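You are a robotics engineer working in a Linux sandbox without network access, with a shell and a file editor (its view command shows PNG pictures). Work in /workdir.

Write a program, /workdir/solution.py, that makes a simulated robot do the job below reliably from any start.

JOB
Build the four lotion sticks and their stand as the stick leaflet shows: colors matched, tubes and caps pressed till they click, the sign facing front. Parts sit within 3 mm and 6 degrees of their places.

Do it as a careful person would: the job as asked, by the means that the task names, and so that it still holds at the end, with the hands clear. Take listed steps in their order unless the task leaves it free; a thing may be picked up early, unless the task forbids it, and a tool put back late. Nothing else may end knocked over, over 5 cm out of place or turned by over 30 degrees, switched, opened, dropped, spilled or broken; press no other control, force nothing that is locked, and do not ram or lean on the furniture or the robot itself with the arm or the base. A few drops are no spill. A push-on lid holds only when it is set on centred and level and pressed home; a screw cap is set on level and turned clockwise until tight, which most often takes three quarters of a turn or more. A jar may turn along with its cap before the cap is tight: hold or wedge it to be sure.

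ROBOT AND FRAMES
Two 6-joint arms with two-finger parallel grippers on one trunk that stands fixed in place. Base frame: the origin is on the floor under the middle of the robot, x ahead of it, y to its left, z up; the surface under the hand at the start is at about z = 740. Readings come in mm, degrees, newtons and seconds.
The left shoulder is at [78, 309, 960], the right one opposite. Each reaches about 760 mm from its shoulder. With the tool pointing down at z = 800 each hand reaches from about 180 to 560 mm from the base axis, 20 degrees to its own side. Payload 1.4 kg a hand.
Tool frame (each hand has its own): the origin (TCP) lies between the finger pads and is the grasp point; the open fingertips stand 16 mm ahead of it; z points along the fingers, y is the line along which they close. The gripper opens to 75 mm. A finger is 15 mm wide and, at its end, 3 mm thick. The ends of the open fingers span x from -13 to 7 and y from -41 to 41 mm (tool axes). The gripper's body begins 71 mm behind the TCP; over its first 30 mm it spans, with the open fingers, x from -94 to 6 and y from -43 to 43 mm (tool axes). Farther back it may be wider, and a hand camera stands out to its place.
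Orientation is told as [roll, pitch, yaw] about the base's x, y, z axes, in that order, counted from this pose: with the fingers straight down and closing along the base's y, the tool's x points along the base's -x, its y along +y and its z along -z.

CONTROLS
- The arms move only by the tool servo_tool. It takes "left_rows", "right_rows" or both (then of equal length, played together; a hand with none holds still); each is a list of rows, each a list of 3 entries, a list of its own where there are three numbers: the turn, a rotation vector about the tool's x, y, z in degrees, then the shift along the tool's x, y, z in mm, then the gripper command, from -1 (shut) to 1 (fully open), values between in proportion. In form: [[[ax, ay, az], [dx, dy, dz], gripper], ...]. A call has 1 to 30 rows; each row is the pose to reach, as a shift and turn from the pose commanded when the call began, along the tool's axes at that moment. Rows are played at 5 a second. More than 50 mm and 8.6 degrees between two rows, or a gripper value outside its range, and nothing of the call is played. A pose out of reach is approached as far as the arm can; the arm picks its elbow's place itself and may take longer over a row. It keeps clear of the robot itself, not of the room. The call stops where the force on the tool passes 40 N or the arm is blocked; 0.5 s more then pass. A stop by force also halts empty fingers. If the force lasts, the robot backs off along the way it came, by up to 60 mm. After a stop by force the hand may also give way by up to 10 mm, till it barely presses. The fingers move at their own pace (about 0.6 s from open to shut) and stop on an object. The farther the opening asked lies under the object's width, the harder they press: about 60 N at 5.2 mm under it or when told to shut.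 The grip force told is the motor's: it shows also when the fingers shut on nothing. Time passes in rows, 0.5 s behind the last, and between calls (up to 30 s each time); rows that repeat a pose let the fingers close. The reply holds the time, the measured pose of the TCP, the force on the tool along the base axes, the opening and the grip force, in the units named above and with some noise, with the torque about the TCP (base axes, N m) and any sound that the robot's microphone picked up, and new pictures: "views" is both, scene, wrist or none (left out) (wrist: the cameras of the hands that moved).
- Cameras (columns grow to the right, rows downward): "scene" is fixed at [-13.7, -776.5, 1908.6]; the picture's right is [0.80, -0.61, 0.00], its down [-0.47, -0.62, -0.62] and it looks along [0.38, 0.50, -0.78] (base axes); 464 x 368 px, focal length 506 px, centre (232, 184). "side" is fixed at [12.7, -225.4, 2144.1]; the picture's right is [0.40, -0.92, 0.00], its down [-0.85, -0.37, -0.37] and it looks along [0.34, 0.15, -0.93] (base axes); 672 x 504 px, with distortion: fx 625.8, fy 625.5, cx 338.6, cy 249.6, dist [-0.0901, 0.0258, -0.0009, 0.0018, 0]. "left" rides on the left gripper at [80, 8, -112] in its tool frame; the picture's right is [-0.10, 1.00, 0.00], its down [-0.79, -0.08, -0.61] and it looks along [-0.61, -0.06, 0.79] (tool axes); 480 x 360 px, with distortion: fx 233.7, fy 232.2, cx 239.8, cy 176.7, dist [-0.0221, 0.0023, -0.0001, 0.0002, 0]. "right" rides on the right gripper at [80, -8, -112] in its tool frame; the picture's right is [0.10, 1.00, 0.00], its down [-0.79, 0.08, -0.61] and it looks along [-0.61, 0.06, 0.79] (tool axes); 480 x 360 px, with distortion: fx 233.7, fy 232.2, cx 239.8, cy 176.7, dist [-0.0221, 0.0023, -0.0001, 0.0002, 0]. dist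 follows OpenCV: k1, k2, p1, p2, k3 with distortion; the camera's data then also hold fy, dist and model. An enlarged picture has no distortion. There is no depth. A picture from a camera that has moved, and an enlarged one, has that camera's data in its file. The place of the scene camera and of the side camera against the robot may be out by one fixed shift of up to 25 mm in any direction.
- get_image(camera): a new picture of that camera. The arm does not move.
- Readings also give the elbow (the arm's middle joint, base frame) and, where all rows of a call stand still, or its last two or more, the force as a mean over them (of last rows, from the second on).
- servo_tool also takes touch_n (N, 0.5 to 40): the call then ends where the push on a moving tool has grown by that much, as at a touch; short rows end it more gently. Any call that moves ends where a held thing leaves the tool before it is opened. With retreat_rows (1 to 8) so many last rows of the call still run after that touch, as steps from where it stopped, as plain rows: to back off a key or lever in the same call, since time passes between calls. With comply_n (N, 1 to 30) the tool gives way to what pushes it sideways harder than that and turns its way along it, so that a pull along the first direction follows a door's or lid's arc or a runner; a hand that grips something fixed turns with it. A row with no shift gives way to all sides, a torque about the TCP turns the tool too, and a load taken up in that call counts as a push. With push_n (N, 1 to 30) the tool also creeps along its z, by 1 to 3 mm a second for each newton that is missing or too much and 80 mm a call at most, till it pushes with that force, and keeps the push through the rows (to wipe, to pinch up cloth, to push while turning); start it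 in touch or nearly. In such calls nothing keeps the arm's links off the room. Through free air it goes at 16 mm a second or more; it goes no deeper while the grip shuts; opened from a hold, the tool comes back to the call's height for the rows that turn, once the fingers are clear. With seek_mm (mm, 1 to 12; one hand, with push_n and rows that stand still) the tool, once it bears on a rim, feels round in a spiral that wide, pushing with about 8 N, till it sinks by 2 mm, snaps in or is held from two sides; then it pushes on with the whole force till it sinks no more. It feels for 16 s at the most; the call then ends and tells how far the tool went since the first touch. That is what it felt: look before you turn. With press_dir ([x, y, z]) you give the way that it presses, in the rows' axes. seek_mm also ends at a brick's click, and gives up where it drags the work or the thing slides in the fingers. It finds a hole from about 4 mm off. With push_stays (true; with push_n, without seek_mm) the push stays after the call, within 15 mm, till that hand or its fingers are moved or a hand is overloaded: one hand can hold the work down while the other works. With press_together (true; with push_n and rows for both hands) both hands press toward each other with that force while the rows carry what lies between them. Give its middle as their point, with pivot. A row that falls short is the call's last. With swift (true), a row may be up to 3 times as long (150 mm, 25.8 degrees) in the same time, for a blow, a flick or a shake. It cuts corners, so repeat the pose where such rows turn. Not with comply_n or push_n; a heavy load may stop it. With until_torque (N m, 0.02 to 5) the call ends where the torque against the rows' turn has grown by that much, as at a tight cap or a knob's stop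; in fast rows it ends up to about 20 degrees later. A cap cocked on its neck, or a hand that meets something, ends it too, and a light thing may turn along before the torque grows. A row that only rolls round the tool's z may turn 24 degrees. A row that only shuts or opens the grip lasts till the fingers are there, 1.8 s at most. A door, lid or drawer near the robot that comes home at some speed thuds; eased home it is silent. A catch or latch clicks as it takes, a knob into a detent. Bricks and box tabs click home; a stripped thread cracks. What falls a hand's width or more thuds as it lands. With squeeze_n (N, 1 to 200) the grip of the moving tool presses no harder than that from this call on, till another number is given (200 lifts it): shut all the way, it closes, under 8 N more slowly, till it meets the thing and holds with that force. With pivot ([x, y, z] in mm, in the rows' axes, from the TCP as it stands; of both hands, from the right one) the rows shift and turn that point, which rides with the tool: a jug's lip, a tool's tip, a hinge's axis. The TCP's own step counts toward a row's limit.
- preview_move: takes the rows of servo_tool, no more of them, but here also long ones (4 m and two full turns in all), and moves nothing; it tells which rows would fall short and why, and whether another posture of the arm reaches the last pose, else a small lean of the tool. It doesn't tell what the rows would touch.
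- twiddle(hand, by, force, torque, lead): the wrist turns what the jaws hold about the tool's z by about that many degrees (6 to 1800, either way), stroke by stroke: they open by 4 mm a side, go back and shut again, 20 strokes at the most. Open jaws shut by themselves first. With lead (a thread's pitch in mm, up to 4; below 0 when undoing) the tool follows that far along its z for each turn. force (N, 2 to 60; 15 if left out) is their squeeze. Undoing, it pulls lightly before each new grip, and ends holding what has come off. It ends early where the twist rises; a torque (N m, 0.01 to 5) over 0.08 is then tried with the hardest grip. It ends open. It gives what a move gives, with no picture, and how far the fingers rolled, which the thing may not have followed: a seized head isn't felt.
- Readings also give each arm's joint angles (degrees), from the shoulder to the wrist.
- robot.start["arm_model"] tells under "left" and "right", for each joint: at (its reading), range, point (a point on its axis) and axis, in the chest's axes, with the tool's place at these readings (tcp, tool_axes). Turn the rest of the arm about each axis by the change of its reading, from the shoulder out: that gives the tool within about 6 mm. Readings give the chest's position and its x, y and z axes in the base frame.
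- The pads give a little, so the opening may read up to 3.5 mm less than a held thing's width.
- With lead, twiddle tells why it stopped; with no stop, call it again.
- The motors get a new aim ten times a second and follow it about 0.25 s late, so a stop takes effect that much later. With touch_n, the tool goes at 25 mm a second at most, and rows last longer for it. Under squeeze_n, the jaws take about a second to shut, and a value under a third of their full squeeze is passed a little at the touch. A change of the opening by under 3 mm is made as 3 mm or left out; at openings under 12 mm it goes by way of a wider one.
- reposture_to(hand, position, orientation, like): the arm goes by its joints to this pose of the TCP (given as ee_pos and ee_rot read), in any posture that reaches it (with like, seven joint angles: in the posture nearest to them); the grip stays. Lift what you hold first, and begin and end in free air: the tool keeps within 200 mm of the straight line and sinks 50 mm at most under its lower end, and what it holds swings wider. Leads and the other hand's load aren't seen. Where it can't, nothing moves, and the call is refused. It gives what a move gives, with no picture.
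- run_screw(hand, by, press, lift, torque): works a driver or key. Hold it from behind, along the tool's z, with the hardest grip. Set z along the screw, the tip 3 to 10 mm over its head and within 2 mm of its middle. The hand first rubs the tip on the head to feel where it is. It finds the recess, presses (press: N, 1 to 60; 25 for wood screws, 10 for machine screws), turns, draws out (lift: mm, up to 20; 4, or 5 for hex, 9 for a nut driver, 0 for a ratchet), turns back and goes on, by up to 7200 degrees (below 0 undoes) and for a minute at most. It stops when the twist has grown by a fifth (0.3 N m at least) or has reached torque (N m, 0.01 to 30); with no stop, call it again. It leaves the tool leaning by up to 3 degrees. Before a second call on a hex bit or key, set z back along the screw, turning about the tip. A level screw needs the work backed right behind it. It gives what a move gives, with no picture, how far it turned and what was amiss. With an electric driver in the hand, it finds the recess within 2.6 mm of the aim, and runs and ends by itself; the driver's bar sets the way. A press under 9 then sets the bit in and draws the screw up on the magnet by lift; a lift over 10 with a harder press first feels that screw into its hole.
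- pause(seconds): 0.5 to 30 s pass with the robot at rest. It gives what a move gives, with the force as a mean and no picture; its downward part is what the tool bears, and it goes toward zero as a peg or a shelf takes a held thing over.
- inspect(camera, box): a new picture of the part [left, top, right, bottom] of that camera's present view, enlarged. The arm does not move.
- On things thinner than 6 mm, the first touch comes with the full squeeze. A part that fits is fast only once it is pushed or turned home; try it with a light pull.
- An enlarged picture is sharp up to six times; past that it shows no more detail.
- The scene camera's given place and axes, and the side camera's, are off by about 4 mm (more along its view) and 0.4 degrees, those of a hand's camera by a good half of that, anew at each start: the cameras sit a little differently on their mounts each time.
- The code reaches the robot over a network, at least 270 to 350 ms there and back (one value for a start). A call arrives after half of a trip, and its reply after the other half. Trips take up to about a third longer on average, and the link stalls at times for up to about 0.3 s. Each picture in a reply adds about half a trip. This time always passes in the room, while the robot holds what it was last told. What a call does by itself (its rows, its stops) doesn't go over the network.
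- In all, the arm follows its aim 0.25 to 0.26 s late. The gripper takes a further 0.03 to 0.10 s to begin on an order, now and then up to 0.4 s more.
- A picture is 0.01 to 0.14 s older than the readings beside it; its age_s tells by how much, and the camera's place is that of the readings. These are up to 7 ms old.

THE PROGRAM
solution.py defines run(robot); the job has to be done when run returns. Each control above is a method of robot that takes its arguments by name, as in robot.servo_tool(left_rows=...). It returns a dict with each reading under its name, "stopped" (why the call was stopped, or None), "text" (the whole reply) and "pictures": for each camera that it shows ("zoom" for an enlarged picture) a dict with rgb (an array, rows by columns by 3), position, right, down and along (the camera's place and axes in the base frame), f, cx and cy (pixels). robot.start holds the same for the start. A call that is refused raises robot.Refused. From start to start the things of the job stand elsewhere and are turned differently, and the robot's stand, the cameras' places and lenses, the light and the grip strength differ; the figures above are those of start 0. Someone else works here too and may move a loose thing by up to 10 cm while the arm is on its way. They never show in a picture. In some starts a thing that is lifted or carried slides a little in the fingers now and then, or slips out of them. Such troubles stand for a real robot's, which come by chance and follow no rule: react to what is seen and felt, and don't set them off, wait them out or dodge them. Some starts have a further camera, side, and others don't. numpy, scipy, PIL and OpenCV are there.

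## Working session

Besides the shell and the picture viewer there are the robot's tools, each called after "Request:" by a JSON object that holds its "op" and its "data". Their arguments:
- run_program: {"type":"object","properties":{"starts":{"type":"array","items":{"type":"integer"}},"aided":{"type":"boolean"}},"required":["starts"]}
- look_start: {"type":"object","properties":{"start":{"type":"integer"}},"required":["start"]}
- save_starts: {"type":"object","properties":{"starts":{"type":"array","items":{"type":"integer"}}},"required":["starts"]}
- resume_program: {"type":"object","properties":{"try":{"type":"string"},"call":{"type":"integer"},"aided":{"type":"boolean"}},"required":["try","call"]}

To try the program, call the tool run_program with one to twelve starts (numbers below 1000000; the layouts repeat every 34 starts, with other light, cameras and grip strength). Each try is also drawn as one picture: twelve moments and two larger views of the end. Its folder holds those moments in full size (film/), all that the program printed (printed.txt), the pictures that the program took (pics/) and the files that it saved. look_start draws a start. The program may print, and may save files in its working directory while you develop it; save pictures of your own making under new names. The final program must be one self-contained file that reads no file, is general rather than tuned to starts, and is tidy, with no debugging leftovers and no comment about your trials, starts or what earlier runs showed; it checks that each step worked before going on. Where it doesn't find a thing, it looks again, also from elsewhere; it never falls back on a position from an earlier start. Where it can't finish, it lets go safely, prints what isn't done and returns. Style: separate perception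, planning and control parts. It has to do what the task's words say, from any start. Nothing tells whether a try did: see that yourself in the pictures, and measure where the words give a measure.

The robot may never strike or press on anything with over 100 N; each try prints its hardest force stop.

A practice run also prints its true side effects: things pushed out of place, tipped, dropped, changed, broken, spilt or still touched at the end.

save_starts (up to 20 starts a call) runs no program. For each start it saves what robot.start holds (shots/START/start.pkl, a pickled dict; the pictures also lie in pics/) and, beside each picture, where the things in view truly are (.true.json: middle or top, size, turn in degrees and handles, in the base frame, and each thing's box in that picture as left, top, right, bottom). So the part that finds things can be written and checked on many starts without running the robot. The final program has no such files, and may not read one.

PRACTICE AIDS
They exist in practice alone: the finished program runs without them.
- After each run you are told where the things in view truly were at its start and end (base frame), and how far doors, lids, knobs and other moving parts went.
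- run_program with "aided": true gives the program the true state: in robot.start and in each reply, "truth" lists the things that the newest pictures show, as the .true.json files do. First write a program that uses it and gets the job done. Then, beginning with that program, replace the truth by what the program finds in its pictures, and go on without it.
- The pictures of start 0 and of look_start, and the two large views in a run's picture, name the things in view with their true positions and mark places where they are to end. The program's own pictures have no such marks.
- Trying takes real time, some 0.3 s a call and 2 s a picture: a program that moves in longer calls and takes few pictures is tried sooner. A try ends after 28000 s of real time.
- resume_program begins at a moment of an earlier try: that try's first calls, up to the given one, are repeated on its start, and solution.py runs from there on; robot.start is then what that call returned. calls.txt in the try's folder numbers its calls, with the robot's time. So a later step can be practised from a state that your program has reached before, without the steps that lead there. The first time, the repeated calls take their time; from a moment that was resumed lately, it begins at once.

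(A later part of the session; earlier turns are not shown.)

```bash
cd /workdir && cat src/30_vision.py src/32_search.py src/40_planning.py; cat tools/job.sh; cat tools/ed.py; cat tools/sum.py
```

```text
# ======================================================================================
# Perception 2: fitting shapes to pictures
# ======================================================================================


def tone(rgb):
    """Colours as (red against green, blue against green, brightness), all logarithmic."""
    level = np.log(np.maximum(np.asarray(rgb, np.float32), 0) + 10)
    red, green, blue = level[..., 0], level[..., 1], level[..., 2]
    return np.stack([red - green, blue - green, (red + green + blue) / 3], -1)


TONES = tone([material[:2] for material in MATERIALS.values()])
GLOSS = np.array([material[2] for material in MATERIALS.values()], np.float32)
NEUTRAL = np.float32([-0.06, -0.02])
GLARE = tone((255, 255, 255))[2]
WARM, BOUNCE = np.float32([0.4, -0.92]), 0.25


def likeness(tones, material, bounce=0.0):
    """How well colours suit a material, 0 to 1; the brightness counts for little.

    `bounce` is how far light thrown back by wood may tint the shaded sides.
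    """
    known = np.minimum(material, HOLE - 1)
    lit, shaded, light = TONES[known, 0], TONES[known, 1], tones[..., 2]
    blend = np.clip((light - lit[..., 2]) / (shaded - lit)[..., 2], 0, 1)[..., None]
    glare = np.clip((light - GLARE) / 0.2 + 1, 0, 1)
    expected = ((lit + blend * (shaded - lit))[..., :2] - NEUTRAL) * (1 - glare[..., None])
    vivid = np.linalg.norm(expected, axis=-1)
    hue = (expected + 1e-4) / np.linalg.norm(expected + 1e-4, axis=-1, keepdims=True)
    off = tones[..., :2] - NEUTRAL - expected
    off = off - np.clip(off @ WARM, 0, bounce * np.minimum(1, 2 * blend[..., 0]))[..., None] * WARM
    noise = 0.035 + 0.1 * glare + 0.05 * np.clip(4.0 - light, 0, 1)
    paler = (off * hue).sum(-1) / (noise + GLOSS[known] * vivid)
    other = (off[..., 0] * hue[..., 1] - off[..., 1] * hue[..., 0]) / (noise + 0.12 * vivid)
    odd = np.maximum(0, np.maximum(shaded[..., 2] - 0.5 - light, light - lit[..., 2] - 0.4)) / 0.25
    return np.where(np.asarray(material) >= HOLE, 1, np.exp(-0.5 * (paler ** 2 + other ** 2 + odd ** 2)))


class View:
    """A picture with its lens and the camera's pose as the robot tells it."""

    def __init__(self, picture, gain=(1.0, 1.0, 1.0)):
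        balanced = np.minimum(picture["rgb"] * np.float32(gain) / min(gain), 255, dtype=np.float32)
        self.rgb = cv2.GaussianBlur(balanced, (0, 0), 0.6)
        self.size = np.array(self.rgb.shape[1::-1])
        self.focal = np.array([picture["f"], picture.get("fy", picture["f"])], float)
        self.centre = np.array([picture["cx"], picture["cy"]], float) - 0.5
        self.dist = np.array(picture.get("dist", np.zeros(5)), float)
        self.pose = shift(picture["position"])
        axes = np.stack([picture["right"], picture["down"], picture["along"]], 1)
        self.pose[:3, :3] = Rotation.from_matrix(axes).as_matrix()
        self.maps = {}

    def pixels(self, points):
        """Where points given in the camera's axes show."""
        depth = np.maximum(points[..., 2], 1.0)
        x, y = np.clip(points[..., 0] / depth, -1.6, 1.6), np.clip(points[..., 1] / depth, -1.6, 1.6)
        k1, k2, p1, p2, k3 = self.dist
        r2 = x * x + y * y
        radial = 1 + r2 * (k1 + r2 * (k2 + r2 * k3))
        bent = np.stack([x * radial + 2 * p1 * x * y + p2 * (r2 + 2 * x * x),
                         y * radial + 2 * p2 * x * y + p1 * (r2 + 2 * y * y)], -1)
        return bent * self.focal + self.centre

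    def rays(self, pixels):
        flat = ((np.asarray(pixels, float) - self.centre) / self.focal).reshape(-1, 1, 2)
        straight = cv2.undistortPoints(flat, np.eye(3), self.dist)[:, 0]
        return np.hstack([straight, np.ones((len(straight), 1))])

    def shows(self, pixels, margin=3):
        return ((pixels >= margin) & (pixels <= self.size - 1 - margin)).all(-1)

    def sample(self, pixels):
        return cv2.remap(self.rgb, pixels.astype(np.float32), None, cv2.INTER_LINEAR,
                         borderMode=cv2.BORDER_REPLICATE)

    def map(self, material):
        if material not in self.maps:
            self.maps[material] = likeness(tone(self.rgb), material).astype(np.float32)
        return self.maps[material]


def visible_contour(view, shape, pose, up, others):
    """A shape's edges in a view, and what share of all they are; poses and `up` are in the camera's axes."""
    contour = shape.contour(inverse(pose)[:3, 3], pose[:3, :3].T @ up)
    points = apply(pose, contour.points)
    keep = view.shows(view.pixels(points)) & (points[:, 2] > 20)
    for other, where in others:
        back = inverse(where)
        keep[keep] = ~other.hides(apply(back, points[keep]), back[:3, 3], 1.0)
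    return pick(contour, keep), keep.sum() / max(1, len(keep))


def trace(view, contour, pose):
    """The pixels of a contour, its normals in the picture, and each point's share of its length."""
    pixels, ahead, beside = (view.pixels(apply(pose, contour.points + 0.1 * step))
                             for step in (0, contour.along, contour.across))
    normals = unit((ahead - pixels)[:, ::-1] * (1, -1))
    normals *= np.sign(((beside - pixels) * normals).sum(1))[:, None]
    return pixels, normals, np.minimum(1.0, np.linalg.norm(ahead - pixels, axis=1) * 5)


def edge_candidates(view, contour, pixels, normals, reach, count=4):
    """For each contour point, the offsets of the edges near it and how well they suit it."""
    side = 8
    steps = np.arange(-2 * int(reach) - side, 2 * int(reach) + side + 1) * 0.5
    lines = pixels[:, None] + steps[None, :, None] * normals[:, None]
    beside = (normals[:, ::-1] * (1, -1))[:, None]
    profile = (view.sample(lines - beside) + view.sample(lines) + view.sample(lines + beside)) / 3

    def moved(values, by):
        return values[:, side + by:values.shape[1] - side + by]

    before, peak, after = (np.linalg.norm(moved(profile, k + 2) - moved(profile, k - 2), axis=2) for k in (-1, 0, 1))
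    contrast = peak / (moved(profile, 0).mean(2) + 30)
    weight = (peak >= before) & (peak > after) & view.shows(moved(lines, 0), 2)
    weight = weight * contrast ** 2 / (contrast ** 2 + 0.08 ** 2)
    tones, second = tone(profile), contour.outer[:, None]
    inner, outer = likeness(tones, contour.inner[:, None], BOUNCE), likeness(tones, second, BOUNCE)
    darker = moved(tones[..., 2], -4) - moved(tones[..., 2], 4)
    weight *= np.maximum(moved(inner, -4), moved(inner, -8)) * np.maximum(moved(outer, 4), moved(outer, 8))
    weight *= np.where(second == ANYTHING, 1 - 0.7 * moved(inner, 6) * np.exp(-(darker / 0.4) ** 2), 1)
    fade = contour.fade[:, None] + (second == HOLE) - (contour.inner[:, None] == HOLE) * 1.0
    weight *= np.where(fade == 0, 1, np.clip(darker * fade / 0.1, 0, 1))
    offsets = steps[side:-side] + 0.25 * (before - after) / np.minimum(before - 2 * peak + after, -1e-6)
    best = np.argsort(-weight, axis=1)[:, :count]
    return np.take_along_axis(offsets, best, 1), np.take_along_axis(weight, best, 1)


# `support` tells for each shape what share of its visible contour lies on fitting edges,
# and `seen` what share of its contour is visible.
Fit = namedtuple("Fit", "values covariance support seen")
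Layer = namedtuple("Layer", "view shape pose up")


def fit_shapes(layers_of, spread, hidden_by=(), reach=8, start=None):
    """Finds the values for which the layers, layers_of(values), lie on the pictures' edges.

    `spread` is the values' covariance about zero before looking. The shapes of one view hide each
    other; `hidden_by` lists further (shape, pose in the camera's axes) that only hide.
    """
    spread = np.asarray(spread, float)
    prior = np.linalg.inv(np.diag(spread ** 2) if spread.ndim == 1 else spread)
    values = np.zeros(len(prior)) if start is None else np.array(start, float)
    for radius in (reach, max(4, reach / 2), 3, 2):
        layers = layers_of(values)
        moved = [layers_of(values + 0.01 * step) for step in np.eye(len(values))]
        rows, seen = [], np.zeros(len(layers))
        for k, layer in enumerate(layers):
            others = [(o.shape, o.pose) for o in layers if o is not layer and o.view is layer.view]
            contour, seen[k] = visible_contour(*layer, others + list(hidden_by))
            if len(contour.points):
                pixels, normals, share = trace(layer.view, contour, layer.pose)
                slopes = [0 * share if np.array_equal(m[k].pose, layer.pose) else
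                          ((layer.view.pixels(apply(m[k].pose, contour.points)) - pixels) * normals).sum(1) / 0.01
                          for m in moved]
                rows.append((np.stack(slopes, 1), *edge_candidates(layer.view, contour, pixels, normals, radius),
                             share, np.full(len(share), k)))
        if not rows:
            return Fit(values, np.linalg.inv(prior), seen, seen)
        slopes, offsets, suits, share, owner = map(np.concatenate, zip(*rows))
        step = np.zeros(len(values))
        for width in np.geomspace(radius / 2, max(0.6, radius / 5), 6):
            pull = suits * np.exp(-0.5 * ((offsets - (slopes @ step)[:, None]) / width) ** 2)
            target = (pull * offsets).sum(1) / (pull.sum(1) + 1e-9)
            trust = pull.sum(1) / (pull.sum(1) + 0.15)
            weight = trust * share / (2.0 + width ** 2)
            information = slopes.T @ (slopes * weight[:, None]) + prior
            step = np.linalg.solve(information, slopes.T @ (weight * target) - prior @ values)
        values = values + step
    close = suits * np.exp(-0.5 * (offsets - (slopes @ step)[:, None]) ** 2)
    support = np.bincount(owner, share * np.minimum(1, close.max(1) / 0.3), len(layers))
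    support = support / (np.bincount(owner, share, len(layers)) + 6)
    return Fit(values, np.linalg.inv(information), support, seen)



def edge_map(view, inner, outer, direction, slack):
    """Where an edge from one material to another, in one of 16 directions, lies within `slack` pixels."""
    key = (inner, outer, direction, slack)
    if key not in view.maps:
        if "slopes" not in view.maps:
            scale = 4 * (view.rgb.mean(2, keepdims=True) + 30)
            across, down = (cv2.Sobel(view.rgb, -1, *order) / scale for order in ((1, 0), (0, 1)))
            view.maps["slopes"] = [(a * b).sum(2) for a, b in ((across, across), (across, down), (down, down))]
        xx, xy, yy = view.maps["slopes"]
        c, s = np.float32([np.cos(direction * np.pi / 8), np.sin(direction * np.pi / 8)])
        squared = np.maximum(0, c * c * xx + 2 * c * s * xy + s * s * yy - 4 * (s * s * xx - 2 * c * s * xy + c * c * yy))
        edges = squared / (squared + 0.08 ** 2)
        for material, by in ((inner, 2.5), (outer, -2.5)):
            if material < HOLE:
                edges *= np.minimum(1, 2 * np.roll(view.map(material), (round(by * s), round(by * c)), (0, 1)))
        view.maps[key] = cv2.blur(cv2.dilate(edges, np.ones((slack + 1,) * 2, np.uint8)), (slack + 1,) * 2)
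    return view.maps[key]


def slide(view, shape, pose, up, hidden_by, span):
    """The shift in the picture, up to `span` pixels, that best lays a shape on edges, and its score."""
    contour, seen = visible_contour(view, shape, pose, up, hidden_by)
    if len(contour.points) < 12:
        return np.zeros(2), 0.0
    contour = pick(contour, slice(None, None, 1 + len(contour.points) // 150))
    pixels, normals, share = trace(view, contour, pose)
    slack = int(np.clip(2 * round(np.ptp(pixels, axis=0).max() / 80), 2, 8))
    count = int(np.clip(span / slack, 1, 12))
    shifts = np.array(list(itertools.product(np.linspace(-span, span, 2 * count + 1), repeat=2)))
    places = np.clip(np.round(pixels[:, None] + shifts), 0, view.size - 1).astype(int)
    directions = np.round(np.arctan2(normals[:, 1], normals[:, 0]) * 8 / np.pi).astype(int) % 16
    scores = sum(weight * edge_map(view, *kind, slack)[place[:, 1], place[:, 0]]
                 for weight, place, *kind in zip(share, places, contour.inner, contour.outer, directions))
    return shifts[scores.argmax()], scores.max() / (share.sum() + 3) * min(1.0, 0.3 + seen)


def slot_shade(view, pose):
    """How bright a post's top is, against beside it, where a pose in the camera's axes has the slot."""
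    spots = apply(pose, [[(x, y + side, POST_HEIGHT) for x in (3, 4.5, 6) for y in (-0.8, 0, 0.8)]
                         for side in (0, -5.3, 5.3)])
    if unit(-spots[0, 0]) @ pose[:3, 2] < 0.2 or not view.shows(view.pixels(spots)).all():
        return 1.0
    slot, *beside = view.sample(view.pixels(spots)).mean(1) + 1
    if likeness(tone(beside), MATERIAL["wood"]).max() < 0.1:
        return 1.0
    return slot.sum() / np.sum(beside, axis=1).min()


def search(view, camera, shape, material, rests, allowed, hidden_by, taken):
    """Guesses (score, pose), best first, for a shape that rests in one of the poses `rests`.

    Each patch of its main material is tried with each way of resting; `allowed` tells which places
    count, and `taken` lists the points of other things of that material.
    """
    back, eye, up = inverse(camera), camera[:3, 3], camera[2, :3]

    def placed(rest, pixel):
        middle, ray = apply(rest, shape.middle), camera[:3, :3] @ view.rays(pixel)[0]
        return shift(eye + ray * (middle[2] - eye[2]) / min(ray[2], -0.05) - middle) @ rest

    ground = [1.2 * view.map(MATERIAL[name]) for name in ("tray", "mat") if MATERIAL[name] != material]
    mask = np.uint8(view.map(material) > np.maximum(0.25, np.max(ground, axis=0)))
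    for points in (apply(back, points) for points in taken):
        if points[:, 2].min() > 20:
            outline = cv2.convexHull(np.int32(np.round(view.pixels(points))))
            cv2.polylines(cv2.fillConvexPoly(mask, outline, 0), [outline], True, 0, 5)
    mask = cv2.morphologyEx(mask, cv2.MORPH_OPEN, np.ones((2, 2), np.uint8))
    _, _, stats, centres = cv2.connectedComponentsWithStats(mask)
    patches = []
    for (_, _, width, height, area), centre in zip(stats[1:], centres[1:]):
        middle = apply(placed(rests[0], centre), shape.middle)
        size = shape.radius * view.focal[0] / max(apply(back, middle)[2], 30)
        if area > max(8, 0.008 * size ** 2) and allowed(middle, shape.radius):
            patches.append((area, centre, size, max(width, height)))
    guesses = []
    for _, centre, size, extent in sorted(patches, key=lambda patch: -patch[0])[:8]:
        for rest in rests:
            offset, score = slide(view, shape, back @ placed(rest, centre), up, hidden_by, max(0.6 * size, 0.4 * extent))
            guesses.append((score, rest, centre + offset, size))
    results = []
    for _, rest, pixel, size in sorted(guesses, key=lambda guess: -guess[0])[:12]:
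        offset, score = slide(view, shape, back @ placed(rest, pixel), up, hidden_by, max(3, 0.12 * size))
        pose = placed(rest, pixel + offset)
        if allowed(apply(pose, shape.middle), 0):
            results.append((score, pose))
    return sorted(results, key=lambda result: -result[0])


# ======================================================================================
# Planning 1: ways through free air
# ======================================================================================


class Failed(Exception):
    """A step didn't work."""


class NoWay(Failed):
    """A hand can't get to a pose."""


def gap_between(first, second):
    """About the distance between two bodies, each a (shape, pose)."""
    relative = inverse(first[1]) @ second[1]
    apart = length(apply(relative, second[0].middle) - first[0].middle) - first[0].radius - second[0].radius
    if apart > 30:
        return apart
    gaps = [30.0]
    for shape, points in ((first[0], apply(relative, second[0].skin)),
                          (second[0], apply(inverse(relative), first[0].skin))):
        near = points[np.linalg.norm(points - shape.middle, axis=1) < shape.radius + 30]
        gaps += [shape.gap(near).min()] if len(near) else []
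    return min(gaps)


TABLE = Shape().block((-200, -900, 0), (900, 900, TABLE_Z))
BASE = Shape().block((-200, -460, 700), (160, 460, 830))
LEAFLETS = Shape().solid([(x, y, z) for x, z in ((700, TABLE_Z), (790, 1100), (900, TABLE_Z)) for y in (-900, 900)])
MAST = np.array([-60.0, 0.0])


def clearance(world, arm, tool, opening, ignore=(), loaded=False):
    """The least gap that a hand, if `loaded` with what it holds, would leave to anything."""
    own = [(hand_shape(round(opening)), tool), (CAMERA_ARM, tool)]
    points = apply(tool, np.vstack([shape.skin for shape, _ in own]))
    own += [(arm.held.shape, tool @ arm.held.place)] if loaded and arm.held else []
    others = [(thing.shape, thing.pose) for thing in world.known() if thing not in ignore and thing is not arm.held]
    if world.other(arm) not in ignore:
        others += [world.other(arm).hand, (CAMERA_ARM, world.other(arm).pose)]
    return min([gap_between(a, b) for a in own for b in others] + [world.wall - points[:, 1].max()]
               + [shape.gap(points).min() for shape in (TABLE, BASE, LEAFLETS)])


def elbow_room(world, arm, angles):
    """About the gap that an arm would leave to the other arm, its own shoulder, the wall and the mast."""
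    other, links = world.other(arm), arm.chain.bones(angles)
    bones = np.vstack(links)
    return min(cdist(bones, np.vstack(other.chain.bones(other.angles))).min() - 120,
               cdist(links[0], links[2]).min() - 72,
               world.wall - bones[:, 1].max() - 35,
               cdist(bones[:, :2], [MAST]).min() - 130)


def straight(arm, goal, angles):
    """Joint angles along a straight line of the tool, or None where it leaves the arm's reach."""
    start = arm.pose_at(angles)
    step = difference(goal, start)
    count = int(max(length(step[:3]) / 20, length(step[3:]) / 6)) + 1
    path = []
    for k in range(1, count + 1):
        angles = arm.angles_for(nudge(start, step * k / count), angles)
        if angles is None:
            return None
        path.append(angles)
    return path


def swing(start, end):
    return list(np.linspace(start, end, int(abs(end - start).max() / 4) + 2)[1:])


def raised(arm, angles, height):
    """Joint angles that lift the tool to a height, drawing it in where the arm can't reach otherwise."""
    tool = arm.pose_at(angles)
    if tool[2, 3] >= height:
        return []
    inward = unit((arm.chain.foot - tool[:3, 3]) * (1, 1, 0))
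    for back in (0, 20, 40, 70, 110):
        path = straight(arm, shift(Z * (height - tool[2, 3]) + back * inward) @ tool, angles)
        if path and arm.chain.slack(path[-1]) > 1:
            return path
    return None


def routes(world, arm, goal, opening):
    """Paths of joint angles that take the hand to a pose through free air: up, across as low as may be, and down."""
    end = arm.angles_for(goal)
    if end is None:
        return
    ends = [(tool[:3, 3], clearance(world, arm, tool, opening, loaded=True)) for tool in (arm.pose, goal)]
    room = min([20] + [elbow_room(world, arm, angles) - 2 for angles in (arm.angles, end)])

    def free(angles):
        tool = arm.pose_at(angles)
        wanted = min([18] + [gap - 2 + 0.15 * length((tool[:3, 3] - place)[:2]) for place, gap in ends])
        return (lean(tool) > 80 and elbow_room(world, arm, angles) > room
                and clearance(world, arm, tool, opening, loaded=True) > wanted)

    ramps = []
    for height in (0, 850, 880, 920, 960, 1000, 1040, 1080):
        up, down = raised(arm, arm.angles, height), raised(arm, end, height)
        if up is not None and down is not None and (up or down or not height) and all(map(free, up + down)):
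            ramps.append(([arm.angles] + up, down[::-1] + [end]))
    detours = np.random.default_rng(0).normal(size=(100, 6)) * np.linspace(0, 1, 100)[:, None] * (20, 30, 35, 25, 15, 15)
    for detour, (up, down) in itertools.product(detours, ramps):
        middle = np.clip((up[-1] + down[0]) / 2 + detour, *(arm.chain.limits + (1, -1)).T)
        across = swing(up[-1], middle) + swing(middle, down[0])
        if all(map(free, across[2::4] + across)):
            yield up[1:] + across + down[1:]


def parking_pose(arm):
    return tool_pose((290, 350 * arm.side, 1000), 0, 5)


def is_parked(arm):
    return length(difference(parking_pose(arm), arm.pose)) < 40


def reaches(arm, *poses, slack=4.0):
    angles = None
    for pose in poses:
        angles = arm.angles_for(pose, angles)
        if angles is None or arm.chain.slack(angles) < slack:
            return False
    return True


def awkwardness(arm, tools):
    """How far tool poses are from the one that presses best: tilted 15 degrees away from the arm's foot."""
    outward = unit((tools[..., :3, 3] - arm.chain.foot) * (1, 1, 0))
    easy = outward * np.sin(np.radians(15)) - Z * np.cos(np.radians(15))
    tilt = np.arccos(np.clip((tools[..., :3, 2] * easy).sum(-1), -1, 1))
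    roll = np.arccos(np.clip((tools[..., :3, 1] * cross(Z, outward)).sum(-1), -1, 1))
    return np.degrees(tilt + 0.15 * roll) + 0.05 * np.linalg.norm(tools[..., :3, 3] - arm.chain.foot, axis=-1)


def vantages(world, arm, points, but=(), across=None):
    """Poses, best first, from which a hand's camera sees points past its own fingers.

    The things `but` may hide the points; a line of sight at right angles to `across` is preferred.
    """
    middle, sight = points.mean(0), unit(np.array([-0.27, 0.0, 1.0]))
    heading = bearing(middle - arm.chain.foot)
    tools = np.array([tool_pose(middle, heading + by, tilt) @ shift(-sight * distance - arm.mount[:3, 3])
                      for by in range(-75, 76, 15) for tilt in (10, 25, 38, 50) for distance in (250, 300, 350)])
    eyes = (tools @ arm.mount)[:, :3, 3]
    costs = 0.3 * awkwardness(arm, tools) + 0.15 * np.linalg.norm(eyes - middle, axis=1)
    if across is not None:
        costs += 40 * (unit((middle - eyes)[:, :2]) @ unit(across[:2])) ** 2
    bodies = [(thing.shape, thing.pose) for thing in world.known() if thing not in but and thing.kind != "tray"]
    bodies += [world.other(arm).hand, (CAMERA_ARM, world.other(arm).pose), (BASE, np.eye(4))]
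    points, backs = points[::1 + len(points) // 40], [(shape, inverse(pose)) for shape, pose in bodies]
    for k, eye in enumerate(eyes):
        hidden = [shape.hides(apply(back, points), apply(back, eye), 1.0)
                  for shape, back in backs + [(hand_shape(round(WIDEST)), inverse(tools[k]))]]
        hidden += [~arm.lens.shows(arm.lens.pixels(apply(inverse(tools[k] @ arm.mount), points)), 20)]
        costs[k] += 100 * np.any(hidden, axis=0).mean()
    return (tool for tool in tools[np.argsort(costs)]
            if reaches(arm, tool) and elbow_room(world, arm, arm.angles_for(tool)) > 40
            and clearance(world, arm, tool, WIDEST) > 22)
#!/bin/sh
# job.sh [state-file] : full job with logging
cd /workdir; (cat src/[0-9]*.py dev/hooks.py; echo "STATE='${1:+/workdir/runs/$1.state}';KEEP=${KEEP:-True}"; cat dev/job.py $EXTRA) > solution.py; python3 -m py_compile solution.py
def sub(f,a,b,n=1):
    f='/workdir/'+f;s=open(f).read();assert s.count(a)>=1,(f,a);open(f,'w').write(s.replace(a,b) if n==0 else s.replace(a,b,n))
def cut(f,a,b,new):
    f='/workdir/'+f;s=open(f).read();i=s.index(a);j=s.index(b,i+1) if b else len(s);open(f,'w').write(s[:i]+new+s[j:])
"""sum.py RUN : one line of retries per start, then the troubles"""
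import re,glob,sys
for f in sorted(glob.glob(f'/workdir/runs/{sys.argv[1]}_*/dev.txt'),key=lambda f:int(f.split('start')[1].split('/')[0])):
    t=open(f).read();o=[]
    for m in re.finditer(r'PLACED (\w+) (?:(\w)\w* )?(\w+) on stand .*lands (\d+) dips (\d+)',t):
        if int(m[5])>1 or m[1]=='False' or int(m[4])>5: o.append(f"{m[2] or ''}{m[3]}:{m[4]}/{m[5]}{'' if m[1]=='True' else '!'}")
    print(f.split('/')[3][4:],'drags',t.count('DRAGGED'),'placed',t.count('PLACED True'),*o,'oor',t.count('out of reach'),'prev',t.count('PREVIEW'),'aside',t.count('ASIDE done'),'thud',t.count('thud'))
    for m in list(re.finditer(r'\[(\d+) \d+s\] TROUBLE (.*?) \[(.*)\]',t))[:int(sys.argv[2]) if len(sys.argv)>2 else 4]:
        print('     ',m[1],m[2],'<',*[x for x in re.findall(r"'(\w+)'",m[3]) if x not in('g','call','play','follow','place')][-3:])
```

```bash
cd /workdir && cat dev/hooks.py dev/job.py; cp -r src bak/src_050; ls runs | tail -14; ls shots | head -50 | tr '\n' ' '
```

```text
# ---------------------------------------------------------------- development hooks
import pickle,time,os,sys,traceback
np.set_printoptions(precision=1,suppress=True,linewidth=220)
class Dev:
    n=0;calls=0;log=open('dev.txt','w');t=0;driver=None;last=None;truth={};keep=True;reply=None;F=0;loud=False
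def T(x): return x[:3,3]
def say(*a,loud=False):
    line=f'[{Dev.calls} {Dev.t:.0f}s] '+' '.join(str(x) for x in a)
    Dev.log.write(line+'\n');Dev.log.flush()
    if loud: print(line)
def short(n): return ''.join(w[0] for w in n.split()[:-1])+n.split()[-1][:3].title()
def draw_layers(layers,hidden):
    v=layers[0].view;im=np.ascontiguousarray((255*(np.clip(v.rgb,0,255)/255)**.8).astype(np.uint8)[...,::-1])
    for l in layers:
        c=visible_contour(*l,[(o.shape,o.pose) for o in layers if o is not l]+list(hidden))[0]
        if not len(c.points): continue
        px,n,sh=trace(v,c,l.pose);o,w=edge_candidates(v,c,px,n,2);s=np.minimum(1,(w*np.exp(-.5*o**2)).max(1)/.3)
        for p,k in zip(px,s): cv2.circle(im,tuple((p*16).astype(int)),14,(0,int(255*k),int(255*(1-k))) if k<.99 else (255,255,0),-1,cv2.LINE_AA,4)
    return im
_align=align_shapes
def align_shapes(layers_of,covariance,hidden_by):
    fit=_align(layers_of,covariance,hidden_by);Dev.n+=1
    L=layers_of(fit.values);names={id(t.shape):t.name for t in Dev.driver.world.things}
    nm=[names.get(id(l.shape),'?') for l in L]
    im=draw_layers(L,hidden_by);cv2.putText(im,f'{Dev.n} {nm[0]} {fit.support[0]:.2f}',(4,352),0,.55,(0,255,255),1,cv2.LINE_AA)
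    os.makedirs('fit',exist_ok=True);cv2.imwrite(f'fit/{Dev.n:04d}.jpg',im)
    say(f'  fit{Dev.n}',' '.join(f'{short(n)}:{s:.2f}' for n,s in zip(nm[:4],fit.support)),f'({len(nm)}) seen {fit.seen[0]:.2f}',fit.values[:6],fit.values[6:12])
    if Dev.last is not None and Dev.keep:
        pickle.dump(dict(pic=Dev.last,gain=Dev.gain,names=nm,poses=[l.pose for l in L],up=L[0].up,support=fit.support,seen=fit.seen,
             hidden=[(names.get(id(s),None),p) for s,p in hidden_by],openings=[a.opening for a in Dev.driver.world.arms]),open(f'fit/{Dev.n:04d}.pkl','wb'))
    return fit
_call=Driver.call
def call(self,name,**k):
    Dev.driver=self;q0={a.name:a.angles for a in self.world.arms};r0={a.name:a.reading for a in self.world.arms}
    r=_call(self,name,**k);Dev.calls+=1;Dev.t=r.get('t',Dev.t);Dev.reply=r
    if name in('inspect','get_image'):
        Dev.last=list(r['pictures'].values())[0];Dev.gain=[a.gain for a in self.world.arms if a.name==k['camera']][0]
    else:
        known=('t:','left_','right_','chest','left joints','right joints')
        extra=[l[:150] for l in r['text'].split('\n') if l and not l.startswith(known)]
        for a in self.world.arms:
            if a.name+'_rows' in k or k.get('hand')==a.name:
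                Dev.F=r[a.name+'_ft_force'];rows=k.get(a.name+'_rows',[[[0,0,0],[0,0,0],0]])
                goal=r0[a.name]@shift(rows[-1][1])@turn(rows[-1][0]);q=a.chain.refine(goal,a.angles)
                if q is not None: open('moves.txt','a').write(' '.join([str(Dev.calls),a.name[0],str(len(rows)),str(int(len(k)>1)),str(int(a.held is not None))]+[f'{x:.3f}' for x in (*q0[a.name],*q,*a.angles)])+'\n')
                say(f'  {a.name[0].upper()} n={len(rows)}',T(goal)-T(r0[a.name]),*[f'{x}={y}' for x,y in k.items() if 'rows' not in x and x!='press_dir'],'err',T(a.reading)-T(goal),'at',T(a.pose),'F',np.array(r[a.name+'_ft_force']),'w',a.opening,r[a.name+'_finger_force'],(r['stopped'] or '')[:90],*extra)
    return r
Driver.call=call
_init=Driver.__init__
def init(self,robot): Dev.driver=None;_init(self,robot);Dev.calls=2;Dev.driver=self
Driver.__init__=init
def show(world):
    for t in world.known(): say('   ',t.name,t.pose[:3,3],f'yaw {bearing(t.pose[:3,0]):.1f} lean {lean(t.pose):.1f}')
    for a in world.arms: say('   ',a.name,a.errors)
def rel(w,th): P=inverse(w.stand.pose)@th.pose;return f'{th.name} on stand {T(P)} lean {lean(P):.1f} yaw {bearing(P[:3,0]):.1f}'
def state_of(o): return {k:(('ref',v.name) if isinstance(v,(Thing,Arm)) else v) for k,v in o.__dict__.items() if k not in('belief','shapes','chain','lens')}
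def save(d,name):
    w=d.world
    pickle.dump(dict(calls=Dev.calls,cov=w.belief.covariance,things=[state_of(t) for t in w.things+w.arms],asked=d.asked,start=Dev.start,pics=Dev.pics),open(f'{name}.state','wb'))
    say('SAVED',name,'after call',Dev.calls)
def begin(robot,state=None):
    if state is None:
        Dev.start={k:v for k,v in robot.start.items() if k!='pictures'};Dev.pics={k:robot.start['pictures'][k] for k in('left','right')};return Driver(robot)
    s=pickle.load(open(state,'rb'));Dev.start,Dev.pics=s['start'],s['pics']
    d=Driver.__new__(Driver);d.robot=robot;d.world=w=World(s['start'],s['pics']);d.asked=s['asked'];d.sounds=[]
    by={t.name:t for t in w.things+w.arms};w.belief.covariance=s['cov']
    for t,v in zip(w.things+w.arms,s['things']): t.__dict__.update({k:(by[x[1]] if isinstance(x,tuple) and x and x[0]=='ref' else x) for k,x in v.items()})
    Dev.driver=d;Dev.calls=s['calls'];return d
def wrap_method(cls,name,after=None,before=None):
    f=getattr(cls,name)
    def g(self,*a,**k):
        if before: before(self,*a,**k)
        r=f(self,*a,**k)
        if after: after(self,r,*a,**k)
        return r
    setattr(cls,name,g)
class Stat: lands=dips=0;t0=0
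def _look(s,r,touched=False):
    m=difference(s.part.pose,s.target())
    say(sys._getframe(2).f_code.co_name,s.part.name,''.join(str(r.count(t)) for t in [s.part]+(s.bases or [s.world.stand])),m[:3],m[3:],'grasp',T(s.part.place),'F',np.array(Dev.F),*[f'lean {lean(t.place):.1f}' for t in s.bases])
wrap_method(Fitter,'look',_look)
def _inc(n):
    def f(*a,**k): setattr(Stat,n,getattr(Stat,n)+1)
    return f
wrap_method(Driver,'land',_inc('lands'));wrap_method(Fitter,'dip',_inc('dips'))
def _take(s,part,plan): say('=====',part.name,plan.arm.name,'tilt',round(180-lean(plan.hold)),'headings',round(bearing(-(part.pose@plan.hold)[:3,0])),round(bearing(-(plan.end@plan.hold)[:3,0])))
wrap_method(Builder,'take',lambda s,r,part,plan: say('held',T(part.place),turn_of(plan.hold@part.place),plan.arm.opening),_take)
def _placed(s,r,part,plan):
    say('PLACED',part.built,rel(s.world,part),'lands',Stat.lands,'dips',Stat.dips,f'cpu {time.process_time():.0f}');Stat.lands=Stat.dips=0;save(s.driver,part.name.replace(' ','_'))
wrap_method(Builder,'assemble',_placed)
wrap_method(Builder,'set_aside',lambda s,r,part:(say('ASIDE done',part.name,part.known and T(part.pose)),save(s.driver,f'aside{Dev.calls}')),lambda s,part:say('ASIDE',part.name))
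wrap_method(Scout,'find_slot',lambda s,r,arm,post:say('slot',post.name,r,round(yaw_of(post.place))))
_allows=Driver.allows
def allows(s,arm,path):
    r=_allows(s,arm,path);Dev.calls+=1
    if not r: say('  PREVIEW refused',arm.name,T(arm.pose),T(arm.pose_at(path[-1])))
    return r
Driver.allows=allows
wrap_method(Scout,'survey',lambda s,r:(show(s.world),save(s.driver,'survey')))
wrap_method(Builder,'drag_stand',lambda s,r:(say('DRAGGED',T(s.world.stand.pose),round(yaw_of(s.world.stand.pose))),save(s.driver,'stand')))
wrap_method(Builder,'recover',lambda s,r:save(s.driver,f'recover{Dev.calls}'),lambda s:say('TROUBLE',sys.exc_info()[1],[f.name for f in traceback.extract_tb(sys.exc_info()[2])][2:]))
wrap_method(Scout,'locate',None,lambda s,t:t.known or say('LOCATE',t.name,t.last_seen))
wrap_method(Scout,'find',lambda s,r,arm,view,t,*a:say('find',t.name,r,T(t.pose) if r else '',round(lean(t.pose)) if r else ''))
_run=run
def run(robot):
    Dev.keep=KEEP
    if STATE:
        d=begin(robot,STATE);Scout.balance_colours=Scout.survey=lambda s:None
    else: d=begin(robot)
    Driver.__new__=lambda c,r:d;Driver.__init__=lambda s,r:None
    try: _run(robot)
    except Exception: say(traceback.format_exc()[-600:],loud=True)
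    say('END');print(Dev.calls,'calls',f'{Dev.t:.0f}s cpu {time.process_time():.0f}')
047_start53
048_start44
049_start68
049_start69
049_start70
049_start71
049_start72
049_start73
050_start74
050_start75
050_start76
050_start77
050_start78
050_start79
0 1 10 11 12 13 14 15 16 17 18 19 2 3 4 5 6 7 8 9 
```

```bash
cd /workdir && for s in 78 74; do echo == $s; awk '/===== sign/{f=1} f' runs/050_start$s/dev.txt | grep -v '  fit' | cut -c1-210 | head -60; done
```

```text
== 78
[742 1076s] ===== sign right tilt 14 headings 87 90
[744 1083s]   L n=18 [-110.5  299.8   85.3] err [ 2.3  0.5 -3.1] at [292.  350.7 997.1] F [ 1.1  0.1 -1.8] w 74.9 0.0 
[746 1088s]   R n=15 [ 288.7 -305.1  -72.9] err [-0.5 -0.3  1.4] at [ 613.1 -408.4  845.6] F [-5.9  0.6  0.1] w 26.4 0.0 
[748 1090s]   R n=3 [ 15.1   3.4 -22.6] err [ 1.4 -0.1  0.3] at [ 628.4 -404.9  823.3] F [-4.8  1.4  0.9] w 26.4 0.0 
[749 1090s] TROUBLE the sign is farther away than it seemed ['place', 'g', 'assemble', 'g', 'take', 'approach']
[750 1094s]   R n=10 [-39.8   7.9  69.7] err [-0.3 -1.2 -4.1] at [ 586.8 -398.7  888.8] F [ 6.5 -2.9  0.4] w 26.4 0.0 
[750 1094s] SAVED recover750 after call 750
[750 1094s] ===== sign right tilt 14 headings 88 90
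[752 1096s]   R n=3 [ 35.  -11.4 -43.2] err [-0.1  1.5  4.6] at [ 622.4 -408.1  849. ] F [-6.6  1.9 -1. ] w 26.4 0.1 
[754 1099s]   R n=3 [ -3.1   4.4 -27. ] err [ 0.1  0.  -3.6] at [ 623.8 -404.2  819. ] F [ 7.7 -2.9 -0.5] w 26.4 0.0 
[756 1101s]   R n=1 [  0.6   4.  -12.9] err [1.1 0.5 3.2] at [ 627.9 -400.   810.8] F [ 0.9 -0.6  1.4] w 26.4 0.1 
[757 1102s]   R n=1 [ 0.7  0.9 -8.7] err [-0.  -0.4 -0.1] at [ 628.4 -399.5  801.9] F [ 2.6 -0.9  1.4] w 26.4 0.1 
[758 1105s]   R n=2 [0. 0. 0.] squeeze_n=12 err [-5.8  0.4 -3.4] at [ 622.3 -399.2  798.9] F [-5.3  1.   0.5] w 5.0 12.1 
[759 1107s]   R n=4 [-10.2   0.8   1.5] err [7.7 0.7 1.2] at [ 618.  -397.5  802.2] F [ 3.7  0.8 -1.2] w 4.0 8.6 
[760 1108s]   R n=2 [0. 0. 0.] squeeze_n=20.0 err [-0.2 -0.3 -0.4] at [ 617.8 -397.8  801.8] F [5.9 0.4 0.4] w 3.6 19.5 
[761 1110s]   R n=7 [ 0.3 -0.1 40. ] err [-1.6  0.4  0.9] at [ 615.5 -397.5  842.4] F [-3.8  1.5 -0.5] w 3.6 18.8 
[762 1112s]   R n=2 [0. 0. 0.] squeeze_n=40 err [0.1 0.  1.4] at [ 615.4 -397.4  843.8] F [-4.9  0.6 -1.1] w 3.0 50.7 
[763 1112s] held [ 8.2 -0.  55.2] [ 0.1  1.9 -0.1] 3.0
[765 1118s]   R n=18 [-284.   393.2  156.2] err [-3.4 -1.6 -4.8] at [326.9 -24.3 997.3] F [2.8 3.5 1.4] w 3.0 51.5 
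[767 1118s] carry sign 110 [-2.8  0.2 87.8] [-1.3  0.1 -0.3] grasp [ 8.7 -0.  54.3] F [2.8 3.5 1.4] lean 0.0 lean 0.0
[769 1124s]   L n=13 [  -7.2 -191.2   44.4] err [-1.6  1.6 -1.1] at [ 288.9  157.7 1041.2] F [1.4 0.6 2.9] w 74.9 0.0 
[772 1124s] add_eye sign 321 [-2.4 -1.2 91. ] [-2.5  0.1 -0.2] grasp [ 9.  -0.2 51.8] F [1.4 0.6 2.9] lean 0.1 lean 0.0
[773 1130s]   R n=2 [ 2.4 -1.5 -9.6] err [ 0.8 -0.1 -0.2] at [330.8 -23.9 987.1] F [2.3 3.9 1. ] w 3.0 51.5 
[775 1130s] come sign 321 [ 1.  -1.  80.9] [-0.7 -0.4 -0.1] grasp [ 9.1 -0.2 51.7] F [2.3 3.9 1. ] lean 0.1 lean 0.0
[776 1135s]   R n=4 [ -0.7   0.3 -20.8] err [0.4 0.  1. ] at [330.5 -23.7 967.3] F [0.8 1.5 0.8] w 3.0 51.5 
[777 1137s]   R n=8 [-0.4  0.1 -8.5] err [-0.   0.2  0.7] at [330.1 -23.5 959.5] F [-0.4  0.7  0.5] w 3.0 51.0 
[779 1137s] aim sign 321 [-0.2  0.2 53.5] [ 0.2 -0.2 -0.1] grasp [ 8.8 -0.2 51.8] F [-0.4  0.7  0.5] lean 0.1 lean 0.0
[780 1142s]   R n=6 [-0.  -0.  -7.2] err [-0.1 -0.3 -0.2] at [329.8 -23.9 952.3] F [-0.4  0.3  1.8] w 3.0 50.9 
[782 1142s] dip sign 321 [ 0.2 -1.  45.9] [ 0.1 -0.2 -0.2] grasp [ 8.7 -0.2 51.8] F [-0.4  0.3  1.8] lean 0.7 lean 0.1
[783 1148s]   R n=5 [ -0.1   1.  -13.9] err [-0.2  0.4  0.3] at [329.6 -22.8 938.5] F [-1.   0.2  1.5] w 3.0 50.6 
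[785 1148s] lower sign 321 [ 0.7 -0.4 32.5] [ 0.2 -0.3  0.1] grasp [ 8.4 -0.3 51.7] F [-1.   0.2  1.5] lean 1.0 lean 0.2
[786 1152s]   R n=5 [ -0.5   0.6 -13.7] err [ 0.8  0.  -1.8] at [330.5 -22.5 923.2] F [-4.  -3.7 -1.7] w 3.0 50.8 
[788 1152s] lower sign 321 [ 0.6 -0.6 16.8] [-0.1  0.   0. ] grasp [ 8.7 -0.2 52. ] F [-4.  -3.7 -1.7] lean 1.1 lean 0.2
[789 1159s]   R n=5 [ -0.7   0.4 -13.7] err [-0.1 -0.   2. ] at [329.8 -22.2 911.5] F [-0.7 -0.4  1. ] w 3.0 50.9 
[791 1159s] lower sign 311 [ 0.  -1.2  5.3] [-0.3  0.  -0.1] grasp [ 8.4 -0.3 51.7] F [-0.7 -0.4  1. ] lean 1.0 lean 0.4
[792 1165s]   R n=7 [-0.   0.9  0. ] push_n=4 comply_n=2 err [ 0.5  0.7 -6.5] at [330.3 -21.2 904.8] F [0.5 1.4 7.6] w 3.0 51.4 
[794 1165s] press sign 311 [ 0.2 -0.1 -0.9] [ 0.  -0.1  0.1] grasp [ 8.4 -0.2 51.7] F [0.5 1.4 7.6] lean 2.1 lean 0.2
[795 1171s]   R n=5 [0. 0. 0.] push_n=1 comply_n=1 err [0.  0.2 0.2] at [330.6 -21.1 905.3] F [-1.2 -1.8  3.6] w 3.0 51.1 
[796 1172s]   R n=2 [0. 0. 0.] squeeze_n=200 err [ 0.  -0.1 -0.8] at [330.6 -21.2 904.5] F [ 0.  -0.2  1.3] w 14.2 0.1 
[797 1174s]   R n=4 [  0.8 -11.1  43.5] err [ 0.3 -0.1 -3.5] at [331.3 -32.2 944.7] F [-0.5  0.6 -1.2] w 14.2 0.1 
[800 1179s]   L n=13 [  8.3 189.  -42.8] err [ 3.2 -2.  -0.2] at [294.1 347.7 998.5] F [-0.6 -0.2  0.6] w 74.9 0.0 
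[802 1183s]   R n=13 [-8.1 25.  66.7] err [-0.1 -0.   3.5] at [ 320.5   -9.3 1015. ] F [0.9 1.3 0.4] w 74.9 0.1 
[805 1187s]   R n=11 [ -30.2 -356.4  -18.4] err [-1.8 -1.6 -1. ] at [ 287.8 -352.3  998.9] F [ 2.1 -0.8  0.5] w 74.9 0.2 
[807 1191s]   L n=11 [  -9.4 -371.    10. ] err [ 2.3  0.5 -1.3] at [ 290.2  -21.  1004.7] F [-3.   4.6 -3.6] w 74.9 0.0 
[810 1195s]   L n=11 [  3.4 374.8  -7.5] err [-0.1  0.8 -0.2] at [290.3 352.1 999.2] F [2.9 1.1 1.9] w 74.9 0.1 
[812 1199s]   R n=11 [ 32.9 357.8  17. ] err [-2.4  2.8  3.5] at [ 319.    -6.1 1015.9] F [-4.  -4.9 -4.2] w 74.9 0.1 
[813 1199s] TROUBLE the sign isn't in its seat ['place', 'g', 'assemble']
[813 1199s] SAVED recover813 after call 813
[813 1199s] ===== sign left tilt 14 headings -89 -89
[815 1203s]   R n=11 [ -28.6 -360.1  -19.8] err [-1.5 -1.3  0.9] at [ 288.4 -352.6 1000.4] F [ 2.3 -0.5  2.2] w 74.9 0.1 
[817 1208s]   L n=14 [  27.5 -351.3  -43.3] err [-3.  -0.2  2.1] at [322.2  -1.6 956.4] F [ 0.8 -0.5  0.6] w 26.1 0.1 
[819 1210s]   L n=3 [  5.3  -5.3 -23.9] err [ 0.1 -0.5  1.9] at [327.6  -7.6 934.2] F [-0.2  0.2  1.1] w 26.1 0.1 
[821 1212s]   L n=2 [  1.6  -3.  -17.2] err [-0.6 -0.2 -0.3] at [328.5 -11.1 916.6] F [-0.3  0.8  1.2] w 26.1 0.1 
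[822 1213s]   L n=1 [ 1.2 -1.3 -5.5] err [ 0.1  0.8 -1.3] at [329.8 -11.5 909.7] F [ 1.9 -2.7  0.7] w 26.1 0.0 
[823 1214s]   L n=1 [-0.2 -0.9  1.3] err [ 1.1 -0.1 -0.9] at [330.7 -12.5 910.1] F [-1.2  1.6 -1. ] w 26.1 0.1 
[824 1215s]   L n=1 [-1.   0.1  0.9] err [ 0.1 -1.5  0.5] at [329.8 -13.9 911.5] F [-2.7  3.5 -1. ] w 26.1 0.1 
[825 1216s]   L n=1 [-0.2  1.5 -0.5] err [ 0.2 -0.1  0.2] at [329.8 -12.5 911.2] F [ 1.2 -0.9  1.1] w 26.1 0.1 
[826 1220s]   L n=2 [0. 0. 0.] squeeze_n=12 err [-5.4  2.  -0.9] at [324.4 -10.5 910.3] F [ 0.  -2.1  0.5] w 3.6 12.3 
[827 1221s]   L n=2 [0. 0. 0.] squeeze_n=20.0 err [0.1 0.1 0. ] at [324.5 -10.4 910.3] F [ 2.3 -3.   1.3] w 3.6 19.3 
[828 1223s]   L n=6 [ 0. -0. 40.] err [-0.  -0.4 -3.2] at [324.5 -10.7 947.2] F [-0.7 -1.  -2.7] w 3.6 19.6 
== 74
[831 1183s] ===== sign right tilt 14 headings 98 89
[833 1191s]   L n=18 [-114.5  315.7   81.3] err [-1.  -1.6 -2.8] at [288.5 348.5 997.2] F [2.8 0.5 0.8] w 74.9 0.1 
[835 1196s]   R n=19 [ 300.1 -303.2  -81.3] err [-1.4  0.8  2. ] at [ 626.1 -427.2  843.5] F [-6.5  2.7  0.4] w 26.3 0.0 
[837 1199s]   R n=3 [  5.7   6.2 -21.6] err [ 0.3 -0.7  0.8] at [ 633.8 -421.9  822.6] F [-6.9  1.2  0.5] w 26.3 0.0 
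[839 1201s]   R n=2 [  5.2   5.5 -15.5] err [-0.8  0.4  0.2] at [ 638.1 -416.2  807.6] F [-7.2  0.8  0.3] w 26.3 0.1 
[840 1202s]   R n=1 [ 2.9  1.3 -5.6] err [ 2.3 -0.3 -0.2] at [ 643.2 -415.2  801.7] F [-9.   1.4  0.1] w 26.3 0.0 
[841 1203s]   R n=1 [-2.2  0.3  0.2] err [-2.   0.4 -3.5] at [ 638.9 -414.4  798.4] F [ 7.9 -2.1 -1. ] w 26.3 0.1 
[842 1204s]   R n=1 [ 2.  -0.4  3.5] err [ 0.6 -0.8  1.5] at [ 641.5 -415.7  803.4] F [-6.2  1.8  0.6] w 26.3 0.1 
[843 1206s]   R n=1 [-0.5  0.8 -1.5] err [0.3 0.2 1.3] at [ 641.3 -414.7  803.3] F [-9.9  2.7  0.7] w 26.3 0.1 
[844 1207s]   R n=1 [-0.3 -0.2 -1.3] err [-0.8 -0.3 -0.8] at [ 640.2 -415.1  801.1] F [ 1.4 -0.5  0.3] w 26.3 0.1 
[845 1209s]   R n=2 [0. 0. 0.] squeeze_n=12 err [-3.8  1.  -1.7] at [ 636.4 -414.1  799.3] F [ 4.6 -1.5  3.7] w 7.1 12.6 
[846 1212s]   R n=10 [-42.3  -7.5   4.2] err [7.5 0.6 0.2] at [ 601.7 -420.6  802.4] F [5.5 0.2 0.5] w 4.1 8.1 
[847 1214s]   R n=2 [0. 0. 0.] squeeze_n=20.0 err [-0.3  0.   0.3] at [ 601.4 -420.6  802.7] F [-3.7  1.8 -1.8] w 3.8 15.6 
[847 1214s] TROUBLE the right hand can't reach [ 601. -421.  843.] ['place', 'g', 'assemble', 'g', 'take', 'line']
[848 1216s]   R n=9 [-19.9   4.2  69.9] err [-3.5 -1.1 -2.7] at [ 578.2 -417.3  870. ] F [ 5.1 -1.5 -1.3] w 3.5 17.8 
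[849 1216s] SAVED recover849 after call 849
[849 1216s] ===== sign right tilt 11 headings 101 90
[849 1216s] held [ 8.6  0.1 53.7] [0. 0. 0.] 3.5
[851 1222s]   R n=17 [-243.1  391.9  133.4] err [ 4.  -0.1  1.4] at [ 333.8  -19.9 1003.6] F [5.6 3.2 0.6] w 3.5 16.9 
[853 1222s] carry sign 110 [ 4.8 -1.4 93.3] [-2.   0.2  0.2] grasp [ 9.9  0.  53.8] F [5.6 3.2 0.6] lean 0.0 lean 0.0
[855 1230s]   L n=17 [ -96.  -301.7   86.3] err [ 1.6 -2.2  3. ] at [ 205.5   56.7 1080.4] F [ 0.   1.1 -0.2] w 74.9 0.1 
[858 1230s] add_eye sign 221 [ 5.6 -1.6 94.8] [-4.8  0.2  0.2] grasp [ 9.3  0.  53.1] F [ 0.   1.1 -0.2] lean 0.1 lean 0.0
[859 1235s]   R n=3 [ -5.8  -2.9 -14.9] err [-0.9  0.5 -1.9] at [329.4 -22.  987.8] F [4.8 3.9 2. ] w 3.5 17.1 
[861 1235s] come sign 221 [-1.5 -0.7 79.3] [-0.4 -0.1 -0.1] grasp [ 9.5 -0.  53.1] F [4.8 3.9 2. ] lean 0.1 lean 0.0
[862 1239s]   R n=4 [  1.7   0.5 -19.4] err [-1.4  0.3 -0.9] at [329.3 -21.6 967.8] F [2.  1.6 0.9] w 3.5 17.1 
[863 1241s]   R n=8 [ 1.5 -0.3 -6.6] err [-1.9 -0.8  0.9] at [328.8 -22.8 962.1] F [1.9 2.3 1.3] w 3.5 17.0 
[865 1241s] aim sign 221 [-1.6 -0.  53.5] [ 0.3 -0.1 -0.2] grasp [ 9.6 -0.1 53.1] F [1.9 2.3 1.3] lean 0.1 lean 0.0
[866 1246s]   R n=8 [ 1.7  0.3 -0.9] err [-0.4  1.1  0.8] at [330.4 -20.8 962.1] F [0.6 1.1 1.8] w 3.5 17.0 
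[868 1246s] aim sign 221 [-0.1  0.8 53.7] [ 0.3 -0.2  0.1] grasp [ 9.6 -0.1 53. ] F [0.6 1.1 1.8] lean 0.1 lean 0.0
[869 1251s]   R n=6 [ 0.   0.  -7.7] err [ 0.4 -0.   0.5] at [330.9 -21.1 955.2] F [0.7 1.  1. ] w 3.5 17.3 
[871 1251s] dip sign 221 [ 0.9  0.3 46.4] [ 0.3 -0.2  0. ] grasp [ 9.7 -0.1 53. ] F [0.7 1.  1. ] lean 0.4 lean 0.2
[872 1256s]   R n=5 [ -0.6   0.1 -13.4] err [-0.3 -0.7 -1.6] at [330.  -21.9 940. ] F [0.4 0.5 0.4] w 3.5 17.2 
[874 1256s] lower sign 221 [ 0.5 -0.3 31.5] [ 0.3 -0.2 -0.1] grasp [ 9.8 -0.1 52.9] F [0.4 0.5 0.4] lean 0.5 lean 0.3
[875 1260s]   R n=5 [ -0.2   0.6 -13.5] err [0.7 1.5 1.5] at [330.7 -19.8 928. ] F [-0.6 -0.5  0.7] w 3.5 17.2 
[877 1260s] lower sign 221 [ 0.2 -0.1 18.8] [-0.1  0.1 -0.1] grasp [ 9.6 -0.2 52.8] F [-0.6 -0.5  0.7] lean 0.5 lean 0.4
[878 1265s]   R n=5 [ -0.1   0.  -13.8] err [ 0.7  0.3 -1. ] at [331.  -20.5 912.5] F [-0.3  0.3  0.9] w 3.5 16.6 
[880 1265s] lower sign 221 [0.4 0.7 4.6] [-0.1  0.1 -0. ] grasp [ 9.3 -0.2 52.5] F [-0.3  0.3  0.9] lean 0.4 lean 0.4
[881 1272s]   R n=7 [-0.3 -0.5  0. ] push_n=4 comply_n=2 err [ 0.8  0.6 -5. ] at [331.4 -20.2 907.9] F [-3.4 -3.   1.8] w 3.5 17.1 
[883 1272s] press sign 221 [ 0.5  0.3 -0.4] [ 0.  -0.1  0.1] grasp [ 9.7 -0.1 52.8] F [-3.4 -3.   1.8] lean 0.8 lean 0.6
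[884 1277s]   R n=5 [0. 0. 0.] push_n=1 comply_n=1 err [-0.1  0.2  0.3] at [331.2 -19.8 908.4] F [-1.2 -1.2  1.7] w 3.5 17.3 
[885 1279s]   R n=2 [0. 0. 0.] squeeze_n=200 err [-0.5 -1.  -1.4] at [330.7 -20.8 907. ] F [2.3 2.4 0.9] w 13.4 0.1 
[886 1281s]   R n=5 [  0.3 -12.   43.4] err [ 0.7  0.  -1.5] at [331.8 -32.5 948.8] F [3.3 3.6 0.8] w 13.4 0.1 
[887 1281s] PLACED True sign on stand [ -2.   35.2 111.1] lean 0.5 yaw 0.3 lands 2 dips 1 cpu 181
[887 1281s] SAVED sign after call 887
[889 1286s]   L n=11 [ 97.3 307.  -87.1] err [ 2.2  5.1 -1.3] at [294.6 357.  998. ] F [-3.4 -1.3 -1.6] w 74.9 0.1 
[891 1289s]   R n=13 [ -46.3 -315.1   51.3] err [-1.7 -0.7  3. ] at [ 287.9 -350.8 1002.9] F [2.6 0.1 2. ] w 13.4 0.2 
[891 1289s] END
```

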